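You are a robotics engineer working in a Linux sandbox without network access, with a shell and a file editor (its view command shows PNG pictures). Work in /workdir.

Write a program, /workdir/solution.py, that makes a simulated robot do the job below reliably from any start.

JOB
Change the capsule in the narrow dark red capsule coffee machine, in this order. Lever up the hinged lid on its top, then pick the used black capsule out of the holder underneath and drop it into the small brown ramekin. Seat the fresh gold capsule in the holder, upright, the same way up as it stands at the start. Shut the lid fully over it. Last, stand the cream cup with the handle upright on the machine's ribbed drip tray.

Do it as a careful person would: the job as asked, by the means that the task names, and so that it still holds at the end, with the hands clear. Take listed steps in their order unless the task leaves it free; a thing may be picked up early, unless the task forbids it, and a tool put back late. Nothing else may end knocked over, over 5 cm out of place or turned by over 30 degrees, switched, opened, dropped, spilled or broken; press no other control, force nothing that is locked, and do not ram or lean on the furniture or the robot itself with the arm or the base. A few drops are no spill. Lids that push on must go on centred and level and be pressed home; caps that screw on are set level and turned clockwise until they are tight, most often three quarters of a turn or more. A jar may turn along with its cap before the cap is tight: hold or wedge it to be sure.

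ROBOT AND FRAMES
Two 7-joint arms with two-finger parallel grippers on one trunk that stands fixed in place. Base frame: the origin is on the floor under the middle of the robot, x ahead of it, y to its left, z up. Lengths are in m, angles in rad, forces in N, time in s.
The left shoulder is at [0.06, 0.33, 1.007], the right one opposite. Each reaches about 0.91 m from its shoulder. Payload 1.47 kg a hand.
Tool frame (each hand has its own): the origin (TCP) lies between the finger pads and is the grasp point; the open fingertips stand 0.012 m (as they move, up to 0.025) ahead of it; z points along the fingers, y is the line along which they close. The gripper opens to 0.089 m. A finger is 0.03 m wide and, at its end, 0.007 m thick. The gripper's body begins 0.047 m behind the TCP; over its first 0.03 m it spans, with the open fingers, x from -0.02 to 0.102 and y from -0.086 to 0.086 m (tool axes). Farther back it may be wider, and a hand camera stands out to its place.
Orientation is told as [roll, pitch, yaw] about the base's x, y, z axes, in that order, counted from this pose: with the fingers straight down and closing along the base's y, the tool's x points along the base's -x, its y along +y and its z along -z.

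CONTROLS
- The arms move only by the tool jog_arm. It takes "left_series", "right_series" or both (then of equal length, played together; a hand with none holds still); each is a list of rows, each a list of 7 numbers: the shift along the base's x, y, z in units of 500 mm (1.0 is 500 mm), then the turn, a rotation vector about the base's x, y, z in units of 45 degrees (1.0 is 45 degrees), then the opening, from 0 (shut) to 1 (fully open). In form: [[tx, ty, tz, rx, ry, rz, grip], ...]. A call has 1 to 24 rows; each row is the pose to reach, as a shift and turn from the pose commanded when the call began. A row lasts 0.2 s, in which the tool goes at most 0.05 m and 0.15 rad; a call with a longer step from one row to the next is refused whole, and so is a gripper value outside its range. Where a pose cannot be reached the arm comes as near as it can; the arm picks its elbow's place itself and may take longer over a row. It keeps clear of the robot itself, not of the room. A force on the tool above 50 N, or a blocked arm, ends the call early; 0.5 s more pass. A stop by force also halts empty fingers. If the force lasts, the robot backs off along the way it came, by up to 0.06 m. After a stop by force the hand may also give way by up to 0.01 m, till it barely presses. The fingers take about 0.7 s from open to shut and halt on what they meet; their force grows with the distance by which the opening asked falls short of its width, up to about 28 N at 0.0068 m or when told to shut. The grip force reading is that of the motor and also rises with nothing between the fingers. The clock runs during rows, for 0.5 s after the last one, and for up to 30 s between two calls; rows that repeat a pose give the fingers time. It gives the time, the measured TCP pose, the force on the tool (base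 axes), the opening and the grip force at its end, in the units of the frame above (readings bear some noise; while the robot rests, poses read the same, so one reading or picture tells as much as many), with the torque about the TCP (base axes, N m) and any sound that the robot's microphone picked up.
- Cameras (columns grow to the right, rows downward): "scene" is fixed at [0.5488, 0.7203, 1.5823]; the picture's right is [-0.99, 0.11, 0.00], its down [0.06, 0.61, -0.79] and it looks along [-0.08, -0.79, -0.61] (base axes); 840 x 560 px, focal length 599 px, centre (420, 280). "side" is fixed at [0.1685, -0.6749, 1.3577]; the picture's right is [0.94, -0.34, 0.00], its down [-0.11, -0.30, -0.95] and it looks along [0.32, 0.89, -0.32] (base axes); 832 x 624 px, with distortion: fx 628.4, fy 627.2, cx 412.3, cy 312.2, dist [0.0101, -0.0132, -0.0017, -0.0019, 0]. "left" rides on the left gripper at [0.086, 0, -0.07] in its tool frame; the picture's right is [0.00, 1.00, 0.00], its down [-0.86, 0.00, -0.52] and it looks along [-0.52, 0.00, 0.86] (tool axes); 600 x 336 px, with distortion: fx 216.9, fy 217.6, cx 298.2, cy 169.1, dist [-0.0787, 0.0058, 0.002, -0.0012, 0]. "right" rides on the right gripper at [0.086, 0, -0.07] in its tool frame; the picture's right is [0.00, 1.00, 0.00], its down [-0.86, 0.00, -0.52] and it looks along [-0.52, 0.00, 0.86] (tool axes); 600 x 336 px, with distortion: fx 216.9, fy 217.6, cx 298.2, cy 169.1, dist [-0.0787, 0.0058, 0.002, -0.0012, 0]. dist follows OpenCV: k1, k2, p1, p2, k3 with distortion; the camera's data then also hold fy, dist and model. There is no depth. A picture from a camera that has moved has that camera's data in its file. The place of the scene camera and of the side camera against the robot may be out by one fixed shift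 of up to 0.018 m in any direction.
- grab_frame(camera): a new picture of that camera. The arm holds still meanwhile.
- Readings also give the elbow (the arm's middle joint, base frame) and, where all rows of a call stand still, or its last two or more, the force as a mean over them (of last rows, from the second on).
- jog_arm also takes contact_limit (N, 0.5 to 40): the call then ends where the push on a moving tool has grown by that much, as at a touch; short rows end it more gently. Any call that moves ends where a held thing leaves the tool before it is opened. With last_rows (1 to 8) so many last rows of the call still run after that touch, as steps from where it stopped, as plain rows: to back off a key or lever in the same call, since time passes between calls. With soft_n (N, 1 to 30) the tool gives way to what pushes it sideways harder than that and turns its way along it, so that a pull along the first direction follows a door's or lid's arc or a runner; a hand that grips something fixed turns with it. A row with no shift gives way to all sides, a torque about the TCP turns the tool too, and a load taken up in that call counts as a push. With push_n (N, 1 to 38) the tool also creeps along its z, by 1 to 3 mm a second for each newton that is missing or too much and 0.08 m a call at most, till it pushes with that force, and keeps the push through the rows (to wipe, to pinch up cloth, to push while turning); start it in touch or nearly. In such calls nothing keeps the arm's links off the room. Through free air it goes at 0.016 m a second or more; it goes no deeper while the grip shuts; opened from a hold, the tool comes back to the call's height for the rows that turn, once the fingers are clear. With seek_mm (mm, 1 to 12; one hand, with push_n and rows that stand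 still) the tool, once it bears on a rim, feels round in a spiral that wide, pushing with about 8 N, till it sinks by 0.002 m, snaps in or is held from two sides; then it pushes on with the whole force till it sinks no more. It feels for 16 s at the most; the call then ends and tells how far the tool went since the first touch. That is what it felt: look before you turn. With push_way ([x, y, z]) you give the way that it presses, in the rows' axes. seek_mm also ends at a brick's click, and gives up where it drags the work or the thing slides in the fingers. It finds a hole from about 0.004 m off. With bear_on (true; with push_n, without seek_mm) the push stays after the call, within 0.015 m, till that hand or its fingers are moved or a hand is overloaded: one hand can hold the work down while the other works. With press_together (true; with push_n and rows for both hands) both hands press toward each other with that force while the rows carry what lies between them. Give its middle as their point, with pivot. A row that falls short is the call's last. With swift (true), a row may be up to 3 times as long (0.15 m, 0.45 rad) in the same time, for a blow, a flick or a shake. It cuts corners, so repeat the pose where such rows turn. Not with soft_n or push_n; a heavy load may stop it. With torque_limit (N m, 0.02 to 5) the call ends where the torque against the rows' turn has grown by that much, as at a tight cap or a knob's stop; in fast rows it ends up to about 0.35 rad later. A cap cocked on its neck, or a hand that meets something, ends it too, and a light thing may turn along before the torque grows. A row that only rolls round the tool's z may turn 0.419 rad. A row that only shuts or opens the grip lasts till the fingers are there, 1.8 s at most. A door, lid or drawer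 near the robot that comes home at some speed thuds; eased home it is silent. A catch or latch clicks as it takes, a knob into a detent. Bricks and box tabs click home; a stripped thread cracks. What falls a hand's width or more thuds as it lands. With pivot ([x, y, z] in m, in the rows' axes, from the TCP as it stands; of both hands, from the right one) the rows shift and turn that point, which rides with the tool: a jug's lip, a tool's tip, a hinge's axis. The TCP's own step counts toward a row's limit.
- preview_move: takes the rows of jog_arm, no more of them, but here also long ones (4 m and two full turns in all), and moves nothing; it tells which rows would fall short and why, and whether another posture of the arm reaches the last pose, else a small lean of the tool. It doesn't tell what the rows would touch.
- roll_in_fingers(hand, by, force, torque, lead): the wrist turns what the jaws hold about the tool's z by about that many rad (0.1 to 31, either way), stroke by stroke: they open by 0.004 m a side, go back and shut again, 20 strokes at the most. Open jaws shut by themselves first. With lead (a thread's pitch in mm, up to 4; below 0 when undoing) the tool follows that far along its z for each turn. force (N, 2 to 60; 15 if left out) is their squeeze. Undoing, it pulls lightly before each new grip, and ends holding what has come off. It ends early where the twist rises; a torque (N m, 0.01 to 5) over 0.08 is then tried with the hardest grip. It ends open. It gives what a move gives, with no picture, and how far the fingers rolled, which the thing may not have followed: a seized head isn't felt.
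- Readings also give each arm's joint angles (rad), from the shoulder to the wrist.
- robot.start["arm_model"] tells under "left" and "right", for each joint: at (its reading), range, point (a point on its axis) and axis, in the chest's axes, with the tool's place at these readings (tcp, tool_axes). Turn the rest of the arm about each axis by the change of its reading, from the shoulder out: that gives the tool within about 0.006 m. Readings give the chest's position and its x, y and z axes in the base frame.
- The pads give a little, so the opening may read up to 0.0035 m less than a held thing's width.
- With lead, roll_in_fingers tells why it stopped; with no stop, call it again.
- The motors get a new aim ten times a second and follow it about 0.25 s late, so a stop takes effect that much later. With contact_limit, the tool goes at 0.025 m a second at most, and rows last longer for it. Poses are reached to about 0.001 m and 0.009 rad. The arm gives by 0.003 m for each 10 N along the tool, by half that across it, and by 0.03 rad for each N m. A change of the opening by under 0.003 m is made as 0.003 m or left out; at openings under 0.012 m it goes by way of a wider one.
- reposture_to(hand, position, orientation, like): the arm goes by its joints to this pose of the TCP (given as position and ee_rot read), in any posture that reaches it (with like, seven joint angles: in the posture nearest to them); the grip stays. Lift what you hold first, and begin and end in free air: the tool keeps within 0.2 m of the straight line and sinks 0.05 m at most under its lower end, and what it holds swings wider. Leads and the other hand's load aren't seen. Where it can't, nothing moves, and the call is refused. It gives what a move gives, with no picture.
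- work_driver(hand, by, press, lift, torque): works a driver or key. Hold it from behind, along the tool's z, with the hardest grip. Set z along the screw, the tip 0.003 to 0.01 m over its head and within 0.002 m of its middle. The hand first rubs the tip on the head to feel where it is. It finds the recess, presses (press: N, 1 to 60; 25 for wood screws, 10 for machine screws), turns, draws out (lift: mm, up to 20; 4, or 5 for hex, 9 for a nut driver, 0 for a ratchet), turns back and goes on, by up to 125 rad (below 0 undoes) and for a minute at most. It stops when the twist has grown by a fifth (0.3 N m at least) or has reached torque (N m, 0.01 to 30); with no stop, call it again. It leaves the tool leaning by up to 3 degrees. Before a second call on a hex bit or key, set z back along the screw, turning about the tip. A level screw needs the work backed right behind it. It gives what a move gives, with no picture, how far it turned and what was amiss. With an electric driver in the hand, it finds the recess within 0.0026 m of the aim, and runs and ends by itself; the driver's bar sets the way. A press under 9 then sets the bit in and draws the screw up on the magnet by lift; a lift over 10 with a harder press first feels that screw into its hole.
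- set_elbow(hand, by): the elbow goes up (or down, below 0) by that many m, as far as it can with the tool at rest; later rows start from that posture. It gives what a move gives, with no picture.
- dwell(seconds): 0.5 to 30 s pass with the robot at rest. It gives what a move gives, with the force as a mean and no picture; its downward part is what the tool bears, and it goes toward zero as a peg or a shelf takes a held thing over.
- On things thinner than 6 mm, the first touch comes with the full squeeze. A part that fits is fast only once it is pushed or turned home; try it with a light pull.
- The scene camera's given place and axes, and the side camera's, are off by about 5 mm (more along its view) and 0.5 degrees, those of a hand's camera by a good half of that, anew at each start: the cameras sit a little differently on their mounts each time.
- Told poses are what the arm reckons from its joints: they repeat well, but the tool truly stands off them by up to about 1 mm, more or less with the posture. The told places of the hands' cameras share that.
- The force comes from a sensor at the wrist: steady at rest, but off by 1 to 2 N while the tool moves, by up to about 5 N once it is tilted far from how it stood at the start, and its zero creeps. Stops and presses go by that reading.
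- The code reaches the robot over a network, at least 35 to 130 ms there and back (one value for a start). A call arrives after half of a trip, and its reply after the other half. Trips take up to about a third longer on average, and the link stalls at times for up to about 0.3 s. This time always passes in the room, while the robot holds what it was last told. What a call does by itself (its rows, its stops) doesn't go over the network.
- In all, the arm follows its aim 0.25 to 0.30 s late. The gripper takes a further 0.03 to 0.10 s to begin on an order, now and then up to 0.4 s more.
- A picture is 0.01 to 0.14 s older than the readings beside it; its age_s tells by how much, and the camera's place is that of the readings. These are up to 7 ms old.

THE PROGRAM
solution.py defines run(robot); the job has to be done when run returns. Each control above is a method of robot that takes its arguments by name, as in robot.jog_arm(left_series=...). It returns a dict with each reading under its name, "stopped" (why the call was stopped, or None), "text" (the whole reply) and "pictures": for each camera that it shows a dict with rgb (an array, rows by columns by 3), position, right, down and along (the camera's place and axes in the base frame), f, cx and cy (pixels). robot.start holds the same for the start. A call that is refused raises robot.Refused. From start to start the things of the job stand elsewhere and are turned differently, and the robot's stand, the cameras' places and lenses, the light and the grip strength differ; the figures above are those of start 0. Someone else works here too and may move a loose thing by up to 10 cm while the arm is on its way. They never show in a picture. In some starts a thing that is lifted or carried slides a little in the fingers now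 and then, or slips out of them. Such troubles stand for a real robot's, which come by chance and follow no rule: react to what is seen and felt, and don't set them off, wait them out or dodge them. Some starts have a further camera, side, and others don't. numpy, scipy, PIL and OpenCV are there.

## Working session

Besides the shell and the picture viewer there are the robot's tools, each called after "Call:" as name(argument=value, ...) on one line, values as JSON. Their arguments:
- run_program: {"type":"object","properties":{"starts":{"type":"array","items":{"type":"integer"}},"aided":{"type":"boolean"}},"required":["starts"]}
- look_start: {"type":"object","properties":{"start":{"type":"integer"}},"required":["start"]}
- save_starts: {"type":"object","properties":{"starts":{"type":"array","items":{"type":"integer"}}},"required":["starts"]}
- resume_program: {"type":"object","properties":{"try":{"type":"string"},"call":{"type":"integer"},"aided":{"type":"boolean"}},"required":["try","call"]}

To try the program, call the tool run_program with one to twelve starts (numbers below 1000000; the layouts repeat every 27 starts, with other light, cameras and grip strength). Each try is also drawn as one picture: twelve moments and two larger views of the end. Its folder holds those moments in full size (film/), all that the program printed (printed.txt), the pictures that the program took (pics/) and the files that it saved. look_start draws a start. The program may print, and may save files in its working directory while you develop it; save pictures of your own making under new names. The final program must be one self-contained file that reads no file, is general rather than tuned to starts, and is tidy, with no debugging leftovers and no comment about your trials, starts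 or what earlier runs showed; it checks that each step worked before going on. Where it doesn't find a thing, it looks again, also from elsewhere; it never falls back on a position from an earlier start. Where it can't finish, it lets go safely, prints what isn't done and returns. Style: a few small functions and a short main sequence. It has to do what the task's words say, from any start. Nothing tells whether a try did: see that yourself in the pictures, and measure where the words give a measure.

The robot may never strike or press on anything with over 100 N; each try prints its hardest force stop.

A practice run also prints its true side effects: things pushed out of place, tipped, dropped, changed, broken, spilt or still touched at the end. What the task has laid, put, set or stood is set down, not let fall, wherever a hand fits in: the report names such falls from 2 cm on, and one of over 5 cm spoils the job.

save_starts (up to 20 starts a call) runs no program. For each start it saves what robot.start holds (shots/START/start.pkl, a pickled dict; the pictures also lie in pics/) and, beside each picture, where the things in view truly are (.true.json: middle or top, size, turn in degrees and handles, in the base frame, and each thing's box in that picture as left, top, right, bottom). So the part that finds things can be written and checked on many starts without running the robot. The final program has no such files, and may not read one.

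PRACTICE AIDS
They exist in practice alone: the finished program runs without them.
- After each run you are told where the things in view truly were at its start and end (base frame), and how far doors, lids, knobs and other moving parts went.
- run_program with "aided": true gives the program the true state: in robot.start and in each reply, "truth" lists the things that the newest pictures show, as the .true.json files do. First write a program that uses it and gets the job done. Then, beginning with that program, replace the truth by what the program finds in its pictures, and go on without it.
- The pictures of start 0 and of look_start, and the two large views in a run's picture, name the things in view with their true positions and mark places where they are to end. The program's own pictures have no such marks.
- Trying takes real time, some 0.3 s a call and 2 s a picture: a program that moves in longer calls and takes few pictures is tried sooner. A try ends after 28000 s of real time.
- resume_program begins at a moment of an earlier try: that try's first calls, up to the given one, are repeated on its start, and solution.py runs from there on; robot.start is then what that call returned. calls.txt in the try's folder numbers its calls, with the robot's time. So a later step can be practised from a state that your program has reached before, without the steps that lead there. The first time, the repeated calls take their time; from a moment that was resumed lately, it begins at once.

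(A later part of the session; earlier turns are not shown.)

Call:
run_program(starts=[104,124,118,119,121,122,123,125,126], aided=true)

```text
start 104: the program ran to its end; ended at 365 s after 231 calls; force stops 0; side effects: none; picture: runs/022_start104/film.png
truly, at the start (base frame, m): capsule machine lid middle [0.723, 0.09, 1.097], turned to -0.0 degrees (shut 0.0, open 80.0); ramekin middle [0.756, -0.042, 0.881], turned -155.0 degrees; coffee capsule middle [0.56, 0.235, 0.877], turned 180.0 degrees; capsule holder top [0.735, 0.09, 1.065], turned -90.0 degrees; breakfast cup middle [0.517, -0.179, 0.898], turned 165.0 degrees; capsule machine drip tray top [0.722, 0.09, 0.88], turned -90.0 degrees
truly, at the end (base frame, m): capsule machine lid middle [0.723, 0.09, 1.097], turned to -0.0 degrees (shut 0.0, open 80.0); coffee capsule middle [0.753, -0.041, 0.877], turned 165.0 degrees; ramekin middle [0.756, -0.042, 0.881], turned -155.0 degrees; coffee capsule middle [0.733, 0.09, 1.078], turned 175.0 degrees; capsule holder top [0.735, 0.09, 1.065], turned -90.0 degrees; breakfast cup middle [0.693, 0.09, 0.918], turned -173.0 degrees; capsule machine drip tray top [0.722, 0.091, 0.88], turned -90.0 degrees
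truly, parts that move: capsule machine lid turns from 0 (shut) to 80 (open) degrees: -0 at the start, -0 to 80 on the way, -0 at the end; coffee machine switch turns from -7 (shut) to 7 (open) degrees: -7 at the start, -7 to -7 on the way, -7 at the end; coffee machine lid turns from 0 (shut) to 100 (open) degrees: -0 at the start, -0 to -0 on the way, -0 at the end; capsule machine power switch turns from 0 (shut) to 50 (open) degrees: 0 at the start, 0 to 0.1 on the way, 0.1 at the end; candle drawer slides from 0 (shut) to 328 (open) mm: 0 at the start, 0 to 0 on the way, 0 at the end; kettle lid turns from 0 (shut) to 82 (open) degrees: -0 at the start, -0 to -0 on the way, -0 at the end; long coffee button slides from 0 (shut) to 3 (open) mm: -0 at the start, -0 to -0 on the way, -0 at the end; kettle switch turns from 0 (shut) to 14 (open) degrees: 0 at the start, 0 to 0 on the way, 0 at the end
seat_fresh_capsule: the fingers have missed
Done.
calls 231 previews 48 real 804

start 124: the program ran to its end; ended at 312 s after 221 calls; force stops 0; side effects: none; picture: runs/022_start124/film.png
truly, at the start (base frame, m): capsule machine lid middle [0.61, -0.412, 1.097], turned to -0.0 degrees (shut 0.0, open 80.0); ramekin middle [0.395, -0.421, 0.881], turned -108.0 degrees; coffee capsule middle [0.598, -0.194, 0.877], turned 135.0 degrees; capsule holder top [0.619, -0.421, 1.065], turned -135.0 degrees; breakfast cup middle [0.165, -0.546, 0.898], turned -58.0 degrees; capsule machine drip tray top [0.61, -0.412, 0.88], turned -135.0 degrees
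truly, at the end (base frame, m): capsule machine lid middle [0.61, -0.412, 1.097], turned to -0.0 degrees (shut 0.0, open 80.0); coffee capsule middle [0.396, -0.421, 0.877], turned 139.0 degrees; ramekin middle [0.395, -0.421, 0.881], turned -108.0 degrees; coffee capsule middle [0.619, -0.421, 1.078], turned 136.0 degrees; capsule holder top [0.619, -0.421, 1.065], turned -135.0 degrees; breakfast cup middle [0.59, -0.411, 0.918], turned -139.0 degrees; capsule machine drip tray top [0.61, -0.412, 0.88], turned -135.0 degrees
truly, parts that move: capsule machine lid turns from 0 (shut) to 80 (open) degrees: -0 at the start, -0 to 80 on the way, -0 at the end; coffee machine switch turns from -7 (shut) to 7 (open) degrees: -7 at the start, -7 to -7 on the way, -7 at the end; coffee machine lid turns from 0 (shut) to 100 (open) degrees: -0 at the start, -0 to -0 on the way, -0 at the end; kettle switch turns from 0 (shut) to 14 (open) degrees: 0 at the start, 0 to 0 on the way, 0 at the end; kettle lid turns from 0 (shut) to 82 (open) degrees: -0 at the start, -0 to -0 on the way, -0 at the end; tea towel drawer slides from 0 (shut) to 328 (open) mm: -0 at the start, -0 to -0 on the way, -0 at the end; long coffee button slides from 0 (shut) to 3 (open) mm: -0 at the start, -0 to -0 on the way, -0 at the end; espresso button slides from 0 (shut) to 3 (open) mm: -0 at the start, -0 to -0 on the way, -0 at the end
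Done.
calls 221 previews 46 real 780

start 118: the program ran to its end; ended at 330 s after 229 calls; force stops 0; side effects: none; picture: runs/022_start118/film.png
truly, at the start (base frame, m): capsule machine lid middle [0.623, 0.09, 1.097], turned to -0.0 degrees (shut 0.0, open 80.0); ramekin middle [0.546, -0.072, 0.881], turned 120.0 degrees; coffee capsule middle [0.46, 0.235, 0.877], turned 180.0 degrees; capsule holder top [0.635, 0.09, 1.065], turned -90.0 degrees; breakfast cup middle [0.439, -0.37, 0.898], turned -134.0 degrees; capsule machine drip tray top [0.622, 0.09, 0.88], turned -90.0 degrees
truly, at the end (base frame, m): capsule machine lid middle [0.625, 0.091, 1.097], turned to -0.0 degrees (shut 0.0, open 80.0); coffee capsule middle [0.554, -0.073, 0.877], turned -178.0 degrees; ramekin middle [0.546, -0.072, 0.881], turned 120.0 degrees; coffee capsule middle [0.637, 0.091, 1.078], turned -172.0 degrees; capsule holder top [0.637, 0.091, 1.065], turned -90.0 degrees; breakfast cup middle [0.609, 0.078, 0.918], turned -93.0 degrees; capsule machine drip tray top [0.624, 0.091, 0.88], turned -90.0 degrees; blender lid middle [0.72, 0.39, 1.222], turned -90.0 degrees; coffee machine lid middle [0.738, -0.23, 1.166], turned to -0.0 degrees (shut 0.0, open 100.0); capsule dish middle [0.5, 0.24, 0.871], turned 180.0 degrees; blender jug middle [0.72, 0.365, 1.113], turned -90.0 degrees; blender speed dial middle [0.627, 0.39, 0.945], turned to 0.0 degrees (shut 0.0, open 120.0)
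truly, parts that move: capsule machine lid turns from 0 (shut) to 80 (open) degrees: -0 at the start, -0 to 80 on the way, -0 at the end; blender speed dial turns from 0 (shut) to 120 (open) degrees: 0 at the start, 0 to 0 on the way, 0 at the end; coffee machine lid turns from 0 (shut) to 100 (open) degrees: -0 at the start, -0 to -0 on the way, -0 at the end; coffee machine switch turns from -7 (shut) to 7 (open) degrees: -7 at the start, -7 to -7 on the way, -7 at the end; kettle lid turns from 0 (shut) to 82 (open) degrees: -0 at the start, -0 to -0 on the way, -0 at the end; kettle switch turns from 0 (shut) to 14 (open) degrees: 0 at the start, 0 to 0 on the way, 0 at the end; tea towel drawer slides from 0 (shut) to 328 (open) mm: -0 at the start, -0 to -0 on the way, -0 at the end; long coffee button slides from 0 (shut) to 3 (open) mm: -0 at the start, -0 to -0 on the way, -0 at the end
seat_fresh_capsule: the fresh capsule does not show between the fingers
Done.
calls 229 previews 50 real 744

start 119: the program ran to its end; ended at 290 s after 211 calls; force stops 0; side effects: none; picture: runs/022_start119/film.png
truly, at the start (base frame, m): capsule machine lid middle [0.623, 0.14, 1.097], turned to -0.0 degrees (shut 0.0, open 80.0); ramekin middle [0.413, 0.056, 0.881], turned -74.0 degrees; coffee capsule middle [0.46, 0.285, 0.877], turned 180.0 degrees; capsule holder top [0.635, 0.14, 1.065], turned -90.0 degrees; breakfast cup middle [0.472, -0.314, 0.898], turned -57.0 degrees; capsule machine drip tray top [0.622, 0.14, 0.88], turned -90.0 degrees
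truly, at the end (base frame, m): capsule machine lid middle [0.623, 0.141, 1.097], turned to -0.0 degrees (shut 0.0, open 80.0); coffee capsule middle [0.411, 0.054, 0.877], turned -170.0 degrees; ramekin middle [0.413, 0.056, 0.881], turned -74.0 degrees; coffee capsule middle [0.634, 0.141, 1.078], turned -178.0 degrees; capsule holder top [0.635, 0.141, 1.065], turned -90.0 degrees; breakfast cup middle [0.618, 0.153, 0.918], turned 46.0 degrees; capsule machine drip tray top [0.622, 0.141, 0.88], turned -90.0 degrees; capsule dish middle [0.5, 0.29, 0.871], turned 180.0 degrees; blender lid middle [0.72, 0.44, 1.222], turned -90.0 degrees; coffee machine lid middle [0.738, -0.18, 1.166], turned to -0.0 degrees (shut 0.0, open 100.0); blender jug middle [0.72, 0.415, 1.113], turned -90.0 degrees
truly, parts that move: capsule machine lid turns from 0 (shut) to 80 (open) degrees: -0 at the start, -0 to 80 on the way, -0 at the end; coffee machine lid turns from 0 (shut) to 100 (open) degrees: -0 at the start, -0 to -0 on the way, -0 at the end; coffee machine switch turns from -7 (shut) to 7 (open) degrees: -7 at the start, -7 to -7 on the way, -7 at the end; kettle lid turns from 0 (shut) to 82 (open) degrees: -0 at the start, -0 to -0 on the way, -0 at the end; kettle switch turns from 0 (shut) to 14 (open) degrees: 0 at the start, 0 to 0 on the way, 0 at the end; tea towel drawer slides from 0 (shut) to 328 (open) mm: -0 at the start, -0 to -0 on the way, -0 at the end; long coffee button slides from 0 (shut) to 3 (open) mm: -0 at the start, -0 to -0 on the way, -0 at the end; espresso button slides from 0 (shut) to 3 (open) mm: -0 at the start, -0 to -0 on the way, -0 at the end
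seat_fresh_capsule: the fresh capsule does not show between the fingers
Done.
calls 211 previews 48 real 656

start 121: the program ran to its end; ended at 285 s after 197 calls; force stops 0; side effects: none; picture: runs/022_start121/film.png
truly, at the start (base frame, m): capsule machine lid middle [0.673, 0.14, 1.097], turned to -0.0 degrees (shut 0.0, open 80.0); ramekin middle [0.503, -0.039, 0.881], turned 91.0 degrees; coffee capsule middle [0.51, 0.285, 0.877], turned 180.0 degrees; capsule holder top [0.685, 0.14, 1.065], turned -90.0 degrees; breakfast cup middle [0.491, -0.323, 0.898], turned 15.0 degrees; capsule machine drip tray top [0.672, 0.14, 0.88], turned -90.0 degrees
truly, at the end (base frame, m): capsule machine lid middle [0.674, 0.141, 1.097], turned to -0.0 degrees (shut 0.0, open 80.0); coffee capsule middle [0.502, -0.045, 0.877], turned -167.0 degrees; ramekin middle [0.503, -0.039, 0.881], turned 91.0 degrees; coffee capsule middle [0.687, 0.141, 1.078], turned 175.0 degrees; capsule holder top [0.686, 0.141, 1.065], turned -90.0 degrees; breakfast cup middle [0.668, 0.155, 0.918], turned 58.0 degrees; capsule machine drip tray top [0.673, 0.142, 0.88], turned -90.0 degrees; capsule dish middle [0.55, 0.29, 0.871], turned 180.0 degrees
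truly, parts that move: capsule machine lid turns from 0 (shut) to 80 (open) degrees: -0 at the start, -0 to 80 on the way, -0 at the end; coffee machine switch turns from -7 (shut) to 7 (open) degrees: -7 at the start, -7 to -7 on the way, -7 at the end; kettle lid turns from 0 (shut) to 82 (open) degrees: -0 at the start, -0 to -0 on the way, -0 at the end; kettle switch turns from 0 (shut) to 14 (open) degrees: 0 at the start, 0 to 0 on the way, 0 at the end; coffee machine lid turns from 0 (shut) to 100 (open) degrees: -0 at the start, -0 to -0 on the way, -0 at the end; tea towel drawer slides from 0 (shut) to 328 (open) mm: -0 at the start, -0 to -0 on the way, -0 at the end; capsule machine power switch turns from 0 (shut) to 50 (open) degrees: 0 at the start, 0 to 0.1 on the way, 0.1 at the end; long coffee button slides from 0 (shut) to 3 (open) mm: -0 at the start, -0 to -0 on the way, -0 at the end
Done.
calls 197 previews 42 real 647

start 122: the program ran to its end; ended at 299 s after 194 calls; force stops 1, the hardest at 50 N; side effects: none; picture: runs/022_start122/film.png
truly, at the start (base frame, m): capsule machine lid middle [0.673, 0.09, 1.097], turned to -0.0 degrees (shut 0.0, open 80.0); ramekin middle [0.494, 0.068, 0.881], turned -99.0 degrees; coffee capsule middle [0.51, 0.235, 0.877], turned 180.0 degrees; capsule holder top [0.685, 0.09, 1.065], turned -90.0 degrees; breakfast cup middle [0.549, -0.398, 0.898], turned -143.0 degrees; capsule machine drip tray top [0.672, 0.09, 0.88], turned -90.0 degrees
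truly, at the end (base frame, m): capsule machine lid middle [0.672, 0.089, 1.097], turned to -0.0 degrees (shut 0.0, open 80.0); coffee capsule middle [0.493, 0.074, 0.877], turned -157.0 degrees; ramekin middle [0.494, 0.068, 0.881], turned -99.0 degrees; coffee capsule middle [0.684, 0.088, 1.078], turned -176.0 degrees; capsule holder top [0.685, 0.089, 1.065], turned -90.0 degrees; breakfast cup middle [0.651, 0.076, 0.918], turned -120.0 degrees; capsule machine drip tray top [0.672, 0.089, 0.88], turned -90.0 degrees; capsule dish middle [0.55, 0.24, 0.871], turned 180.0 degrees
truly, parts that move: capsule machine lid turns from 0 (shut) to 80 (open) degrees: -0 at the start, -0 to 80 on the way, -0 at the end; coffee machine switch turns from -7 (shut) to 7 (open) degrees: -7 at the start, -7 to -7 on the way, -7 at the end; kettle lid turns from 0 (shut) to 82 (open) degrees: -0 at the start, -0 to -0 on the way, -0 at the end; kettle switch turns from 0 (shut) to 14 (open) degrees: 0 at the start, 0 to 0 on the way, 0 at the end; coffee machine lid turns from 0 (shut) to 100 (open) degrees: -0 at the start, -0 to -0 on the way, -0 at the end; tea towel drawer slides from 0 (shut) to 328 (open) mm: -0 at the start, -0 to -0 on the way, -0 at the end; capsule machine power switch turns from 0 (shut) to 50 (open) degrees: 0 at the start, 0 to 0.2 on the way, 0.1 at the end; espresso button slides from 0 (shut) to 3 (open) mm: -0 at the start, -0 to -0 on the way, -0 at the end
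Done.
calls 194 previews 39 real 657

start 123: the program ran to its end; ended at 303 s after 213 calls; force stops 0; side effects: none; picture: runs/022_start123/film.png
truly, at the start (base frame, m): capsule machine lid middle [0.623, 0.09, 1.097], turned to -0.0 degrees (shut 0.0, open 80.0); ramekin middle [0.392, 0.089, 0.881], turned 52.0 degrees; coffee capsule middle [0.46, 0.235, 0.877], turned 180.0 degrees; capsule holder top [0.635, 0.09, 1.065], turned -90.0 degrees; breakfast cup middle [0.477, -0.261, 0.898], turned 83.0 degrees; capsule machine drip tray top [0.622, 0.09, 0.88], turned -90.0 degrees
truly, at the end (base frame, m): capsule machine lid middle [0.623, 0.092, 1.097], turned to -0.0 degrees (shut 0.0, open 80.0); coffee capsule middle [0.395, 0.084, 0.877], turned 174.0 degrees; ramekin middle [0.392, 0.089, 0.881], turned 52.0 degrees; coffee capsule middle [0.636, 0.092, 1.078], turned -167.0 degrees; capsule holder top [0.636, 0.091, 1.065], turned -90.0 degrees; breakfast cup middle [0.594, 0.099, 0.918], turned 166.0 degrees; capsule machine drip tray top [0.623, 0.092, 0.88], turned -90.0 degrees; blender lid middle [0.72, 0.39, 1.222], turned -90.0 degrees; coffee machine lid middle [0.738, -0.23, 1.166], turned to -0.0 degrees (shut 0.0, open 100.0); capsule dish middle [0.5, 0.24, 0.871], turned 180.0 degrees; blender jug middle [0.72, 0.365, 1.113], turned -90.0 degrees; blender speed dial middle [0.627, 0.39, 0.945], turned to 0.0 degrees (shut 0.0, open 120.0)
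truly, parts that move: capsule machine lid turns from 0 (shut) to 80 (open) degrees: -0 at the start, -0 to 80 on the way, -0 at the end; blender speed dial turns from 0 (shut) to 120 (open) degrees: 0 at the start, 0 to 0 on the way, 0 at the end; coffee machine lid turns from 0 (shut) to 100 (open) degrees: -0 at the start, -0 to -0 on the way, -0 at the end; coffee machine switch turns from -7 (shut) to 7 (open) degrees: -7 at the start, -7 to -7 on the way, -7 at the end; kettle lid turns from 0 (shut) to 82 (open) degrees: -0 at the start, -0 to -0 on the way, -0 at the end; kettle switch turns from 0 (shut) to 14 (open) degrees: 0 at the start, 0 to 0 on the way, 0 at the end; tea towel drawer slides from 0 (shut) to 328 (open) mm: -0 at the start, -0 to -0 on the way, -0 at the end; capsule machine power switch turns from 0 (shut) to 50 (open) degrees: 0 at the start, 0 to 0.1 on the way, 0.1 at the end
seat_fresh_capsule: the fingers have missed
Done.
calls 213 previews 48 real 681

start 125: the program ran to its end; ended at 269 s after 189 calls; force stops 0; side effects: none; picture: runs/022_start125/film.png
truly, at the start (base frame, m): capsule machine lid middle [0.673, 0.14, 1.097], turned to -0.0 degrees (shut 0.0, open 80.0); ramekin middle [0.455, 0.099, 0.881], turned 179.0 degrees; coffee capsule middle [0.51, 0.285, 0.877], turned 180.0 degrees; capsule holder top [0.685, 0.14, 1.065], turned -90.0 degrees; breakfast cup middle [0.48, -0.316, 0.898], turned -150.0 degrees; capsule machine drip tray top [0.672, 0.14, 0.88], turned -90.0 degrees
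truly, at the end (base frame, m): capsule machine lid middle [0.673, 0.141, 1.097], turned to -0.0 degrees (shut 0.0, open 80.0); coffee capsule middle [0.467, 0.099, 0.877], turned 179.0 degrees; ramekin middle [0.455, 0.099, 0.881], turned 179.0 degrees; coffee capsule middle [0.684, 0.141, 1.078], turned 177.0 degrees; capsule holder top [0.686, 0.141, 1.065], turned -90.0 degrees; breakfast cup middle [0.648, 0.13, 0.918], turned -127.0 degrees; capsule machine drip tray top [0.673, 0.141, 0.88], turned -90.0 degrees; capsule dish middle [0.55, 0.29, 0.871], turned 180.0 degrees
truly, parts that move: capsule machine lid turns from 0 (shut) to 80 (open) degrees: -0 at the start, -0 to 79.7 on the way, -0 at the end; coffee machine switch turns from -7 (shut) to 7 (open) degrees: -7 at the start, -7 to -7 on the way, -7 at the end; kettle switch turns from 0 (shut) to 14 (open) degrees: 0 at the start, 0 to 0 on the way, 0 at the end; kettle lid turns from 0 (shut) to 82 (open) degrees: -0 at the start, -0 to -0 on the way, -0 at the end; coffee machine lid turns from 0 (shut) to 100 (open) degrees: -0 at the start, -0 to -0 on the way, -0 at the end; tea towel drawer slides from 0 (shut) to 328 (open) mm: -0 at the start, -0 to -0 on the way, -0 at the end; capsule machine power switch turns from 0 (shut) to 50 (open) degrees: 0 at the start, 0 to 0.1 on the way, 0.1 at the end; long coffee button slides from 0 (shut) to 3 (open) mm: -0 at the start, -0 to -0 on the way, -0 at the end
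Done.
calls 189 previews 41 real 626

start 126: the program ran to its end; ended at 301 s after 198 calls; force stops 1, the hardest at 50 N; side effects: none; picture: runs/022_start126/film.png
truly, at the start (base frame, m): capsule machine lid middle [0.673, 0.09, 1.097], turned to -0.0 degrees (shut 0.0, open 80.0); ramekin middle [0.532, -0.033, 0.881], turned -170.0 degrees; coffee capsule middle [0.51, 0.235, 0.877], turned 180.0 degrees; capsule holder top [0.685, 0.09, 1.065], turned -90.0 degrees; breakfast cup middle [0.498, -0.417, 0.898], turned 115.0 degrees; capsule machine drip tray top [0.672, 0.09, 0.88], turned -90.0 degrees
truly, at the end (base frame, m): capsule machine lid middle [0.673, 0.091, 1.097], turned to -0.0 degrees (shut 0.0, open 80.0); coffee capsule middle [0.532, -0.035, 0.877], turned -174.0 degrees; ramekin middle [0.532, -0.033, 0.881], turned -170.0 degrees; coffee capsule middle [0.686, 0.091, 1.078], turned -178.0 degrees; capsule holder top [0.685, 0.091, 1.065], turned -90.0 degrees; breakfast cup middle [0.642, 0.093, 0.918], turned 168.0 degrees; capsule machine drip tray top [0.672, 0.091, 0.88], turned -90.0 degrees; capsule dish middle [0.55, 0.24, 0.871], turned 180.0 degrees
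truly, parts that move: capsule machine lid turns from 0 (shut) to 80 (open) degrees: -0 at the start, -0 to 80 on the way, -0 at the end; kettle switch turns from 0 (shut) to 14 (open) degrees: 0 at the start, 0 to 0 on the way, 0 at the end; kettle lid turns from 0 (shut) to 82 (open) degrees: -0 at the start, -0 to -0 on the way, -0 at the end; coffee machine switch turns from -7 (shut) to 7 (open) degrees: -7 at the start, -7 to -7 on the way, -7 at the end; coffee machine lid turns from 0 (shut) to 100 (open) degrees: -0 at the start, -0 to -0 on the way, -0 at the end; tea towel drawer slides from 0 (shut) to 328 (open) mm: -0 at the start, -0 to -0 on the way, -0 at the end; capsule machine power switch turns from 0 (shut) to 50 (open) degrees: 0 at the start, 0 to 0.1 on the way, 0.1 at the end; long coffee button slides from 0 (shut) to 3 (open) mm: -0 at the start, -0 to -0 on the way, -0 at the end
Done.
calls 198 previews 42 real 681
```

```bash
cd /workdir && for s in 104 123 118 119; do echo == $s; n=$(grep -n STUCK runs/022_start$s/log.txt | head -1 | cut -d: -f1); sed -n "$((n-12)),$((n+1))p" runs/022_start$s/log.txt | sed 's/q \[[^]]*\]//; s/<[a-z_]*//' | cut -c1-200; done
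```

```text
== 104
104 pic 19 left find 
    LOC fresh capsule 1 err [-0.7  0.5] 1.0
    LOC dish 1 err [-1.7 -1.7] 0.49
107 177.7 jog l examine [0.5678 0.2365 0.9783] F [ 0.   0.  -0.2] o 0 g 0.0883    
108 pic 20 left examine 
    ATT fresh capsule S err [-0.7 -1.5] 0.0 {'centre': [0.56, 0.235, 0.877], 'yaw': 180.0, 'tilt': 0, 'foot_top_z': [0.864, 0.891]}
111 180.2 jog l pick_up [0.538  0.2338 0.9749] F [-0.4 -0.3  0. ] o 0 g 0.04    
112 182.0 jog l pick_up [0.5575 0.2333 0.9253] F [-0.5 -0.3  0.1] o 0 g 0.04    gold[0.589,0.225,0.877]/0/177.0
113 pic 21 left pick_up 
114 185.4 jog l touch [0.5575 0.2333 0.8919] F [-0.3 -0.4  0.2] o 0 g 0.04  STOP 14 (left hand): touch  
115 186.2 jog l pick_up [0.5572 0.2337 0.9   ] F [-0.3  0.1  0. ] o 0 g 0.04    
116 187.6 jog l fingers [0.5575 0.2333 0.9002] F [-0.5 -0.3 -0.2] o 0 g 0.0    gold[0.593,0.232,0.877]/0/174.0
    STUCK the fingers have missed
117 189.2 jog l let_go [0.527  0.2339 0.9516] F [-0.4 -0.5 -0.1] o 0 g 0.0    
== 123
90 pic 19 left find 
    LOC fresh capsule 1 err [-1.   1.2] 0.98
    LOC dish 1 err [-1.  -1.1] 0.45
93 137.4 jog l examine [0.4672 0.2367 0.9778] F [0.6 0.  0. ] o 0 g 0.0888    
94 pic 20 left examine 
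    ATT fresh capsule S err [ 0.5 -0.3] 0.0 {'centre': [0.46, 0.235, 0.877], 'yaw': 180.0, 'tilt': 0, 'foot_top_z': [0.864, 0.891]}
97 140.1 jog l pick_up [0.4388 0.236  0.9749] F [ 1.3  0.4 -0.2] o 0 g 0.04    
98 141.3 jog l pick_up [0.4583 0.235  0.925 ] F [1.2 0.4 0. ] o 1 g 0.04    gold[0.49,0.242,0.877]/0/-176.0
99 pic 21 left pick_up 
100 144.8 jog l touch [0.4589 0.2348 0.8923] F [0.8 0.5 0. ] o 1 g 0.04  STOP 14 (left hand): touch  
101 145.8 jog l pick_up [0.4589 0.235  0.9007] F [ 1.3  0.4 -0.1] o 1 g 0.04    
102 147.1 jog l fingers [0.4588 0.2349 0.9006] F [ 1.2  0.4 -0.4] o 1 g 0.0    gold[0.498,0.233,0.877]/0/-169.0
    STUCK the fingers have missed
103 148.8 jog l let_go [0.4287 0.2369 0.9523] F [ 1.1  0.3 -0.3] o 0 g 0.0    
== 118
98 151.1 jog l withdraw [0.4859 0.0895 1.1751] F [0.  0.4 0. ] o 0 g 0.0884    
100 153.1 jog l withdraw [0.3305 0.2794 1.2492] F [-0.4  0.1 -0.1] o 0 g 0.0884    
101 156.3 jog l find [0.4858 0.2772 0.9618] F [0.  0.2 0.1] o 0 g 0.0884    
102 pic 19 left find 
    LOC fresh capsule 1 err [-2.   1.3] 1.0
    LOC dish 1 err [-1.   0.3] 0.39
105 160.6 jog l examine [0.4657 0.2366 0.9787] F [ 0.2  0.2 -0.1] o 0 g 0.0884    
106 pic 20 left examine 
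    ATT fresh capsule S err [ 0.5 -0.2] 0.0 {'centre': [0.46, 0.235, 0.877], 'yaw': 180.0, 'tilt': 0, 'foot_top_z': [0.864, 0.891]}
109 163.0 jog l pick_up [0.4387 0.236  0.9747] F [ 0.   0.4 -0.1] o 0 g 0.0393    
110 164.0 jog l pick_up [0.4586 0.2357 0.9254] F [0.1 0.4 0.1] o 0 g 0.0393    gold[0.504,0.223,0.877]/0/-176.0
111 pic 21 left pick_up 
    STUCK the fresh capsule does not show between the fingers
112 165.8 jog l let_go [0.4281 0.2375 0.9775] F [0.4 0.5 0. ] o 0 g 0.0393    
== 119
88 130.2 jog l withdraw [0.484  0.1418 1.1751] F [ 0.6  0.4 -0.2] o 0 g 0.0883    
90 133.0 jog l withdraw [0.3293 0.2802 1.2499] F [0.1 0.2 0.1] o 0 g 0.0883    
91 136.2 jog l find [0.478  0.3273 0.9613] F [-0.4  0.6 -0.2] o 0 g 0.0883    
92 pic 19 left find 
    LOC fresh capsule 1 err [-1.   1.7] 0.97
    LOC dish 1 err [-0.5 -0.5] 0.49
95 140.3 jog l examine [0.4658 0.288  0.9774] F [0.3 0.2 0.1] o 0 g 0.0883    
96 pic 20 left examine 
    ATT fresh capsule S err [ 0.5 -0.3] 0.0 {'centre': [0.46, 0.285, 0.877], 'yaw': 180.0, 'tilt': 0, 'foot_top_z': [0.864, 0.891]}
99 142.6 jog l pick_up [0.4377 0.2826 0.9743] F [0.2 0.1 0.1] o 0 g 0.04    
100 143.5 jog l pick_up [0.458  0.285  0.9251] F [0.4 0.5 0.5] o 0 g 0.04    gold[0.513,0.29,0.877]/0/178.0
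101 pic 21 left pick_up 
    STUCK the fresh capsule does not show between the fingers
102 145.2 jog l let_go [0.4272 0.2826 0.9766] F [ 0.3  0.2 -0.1] o 0 g 0.04    
```

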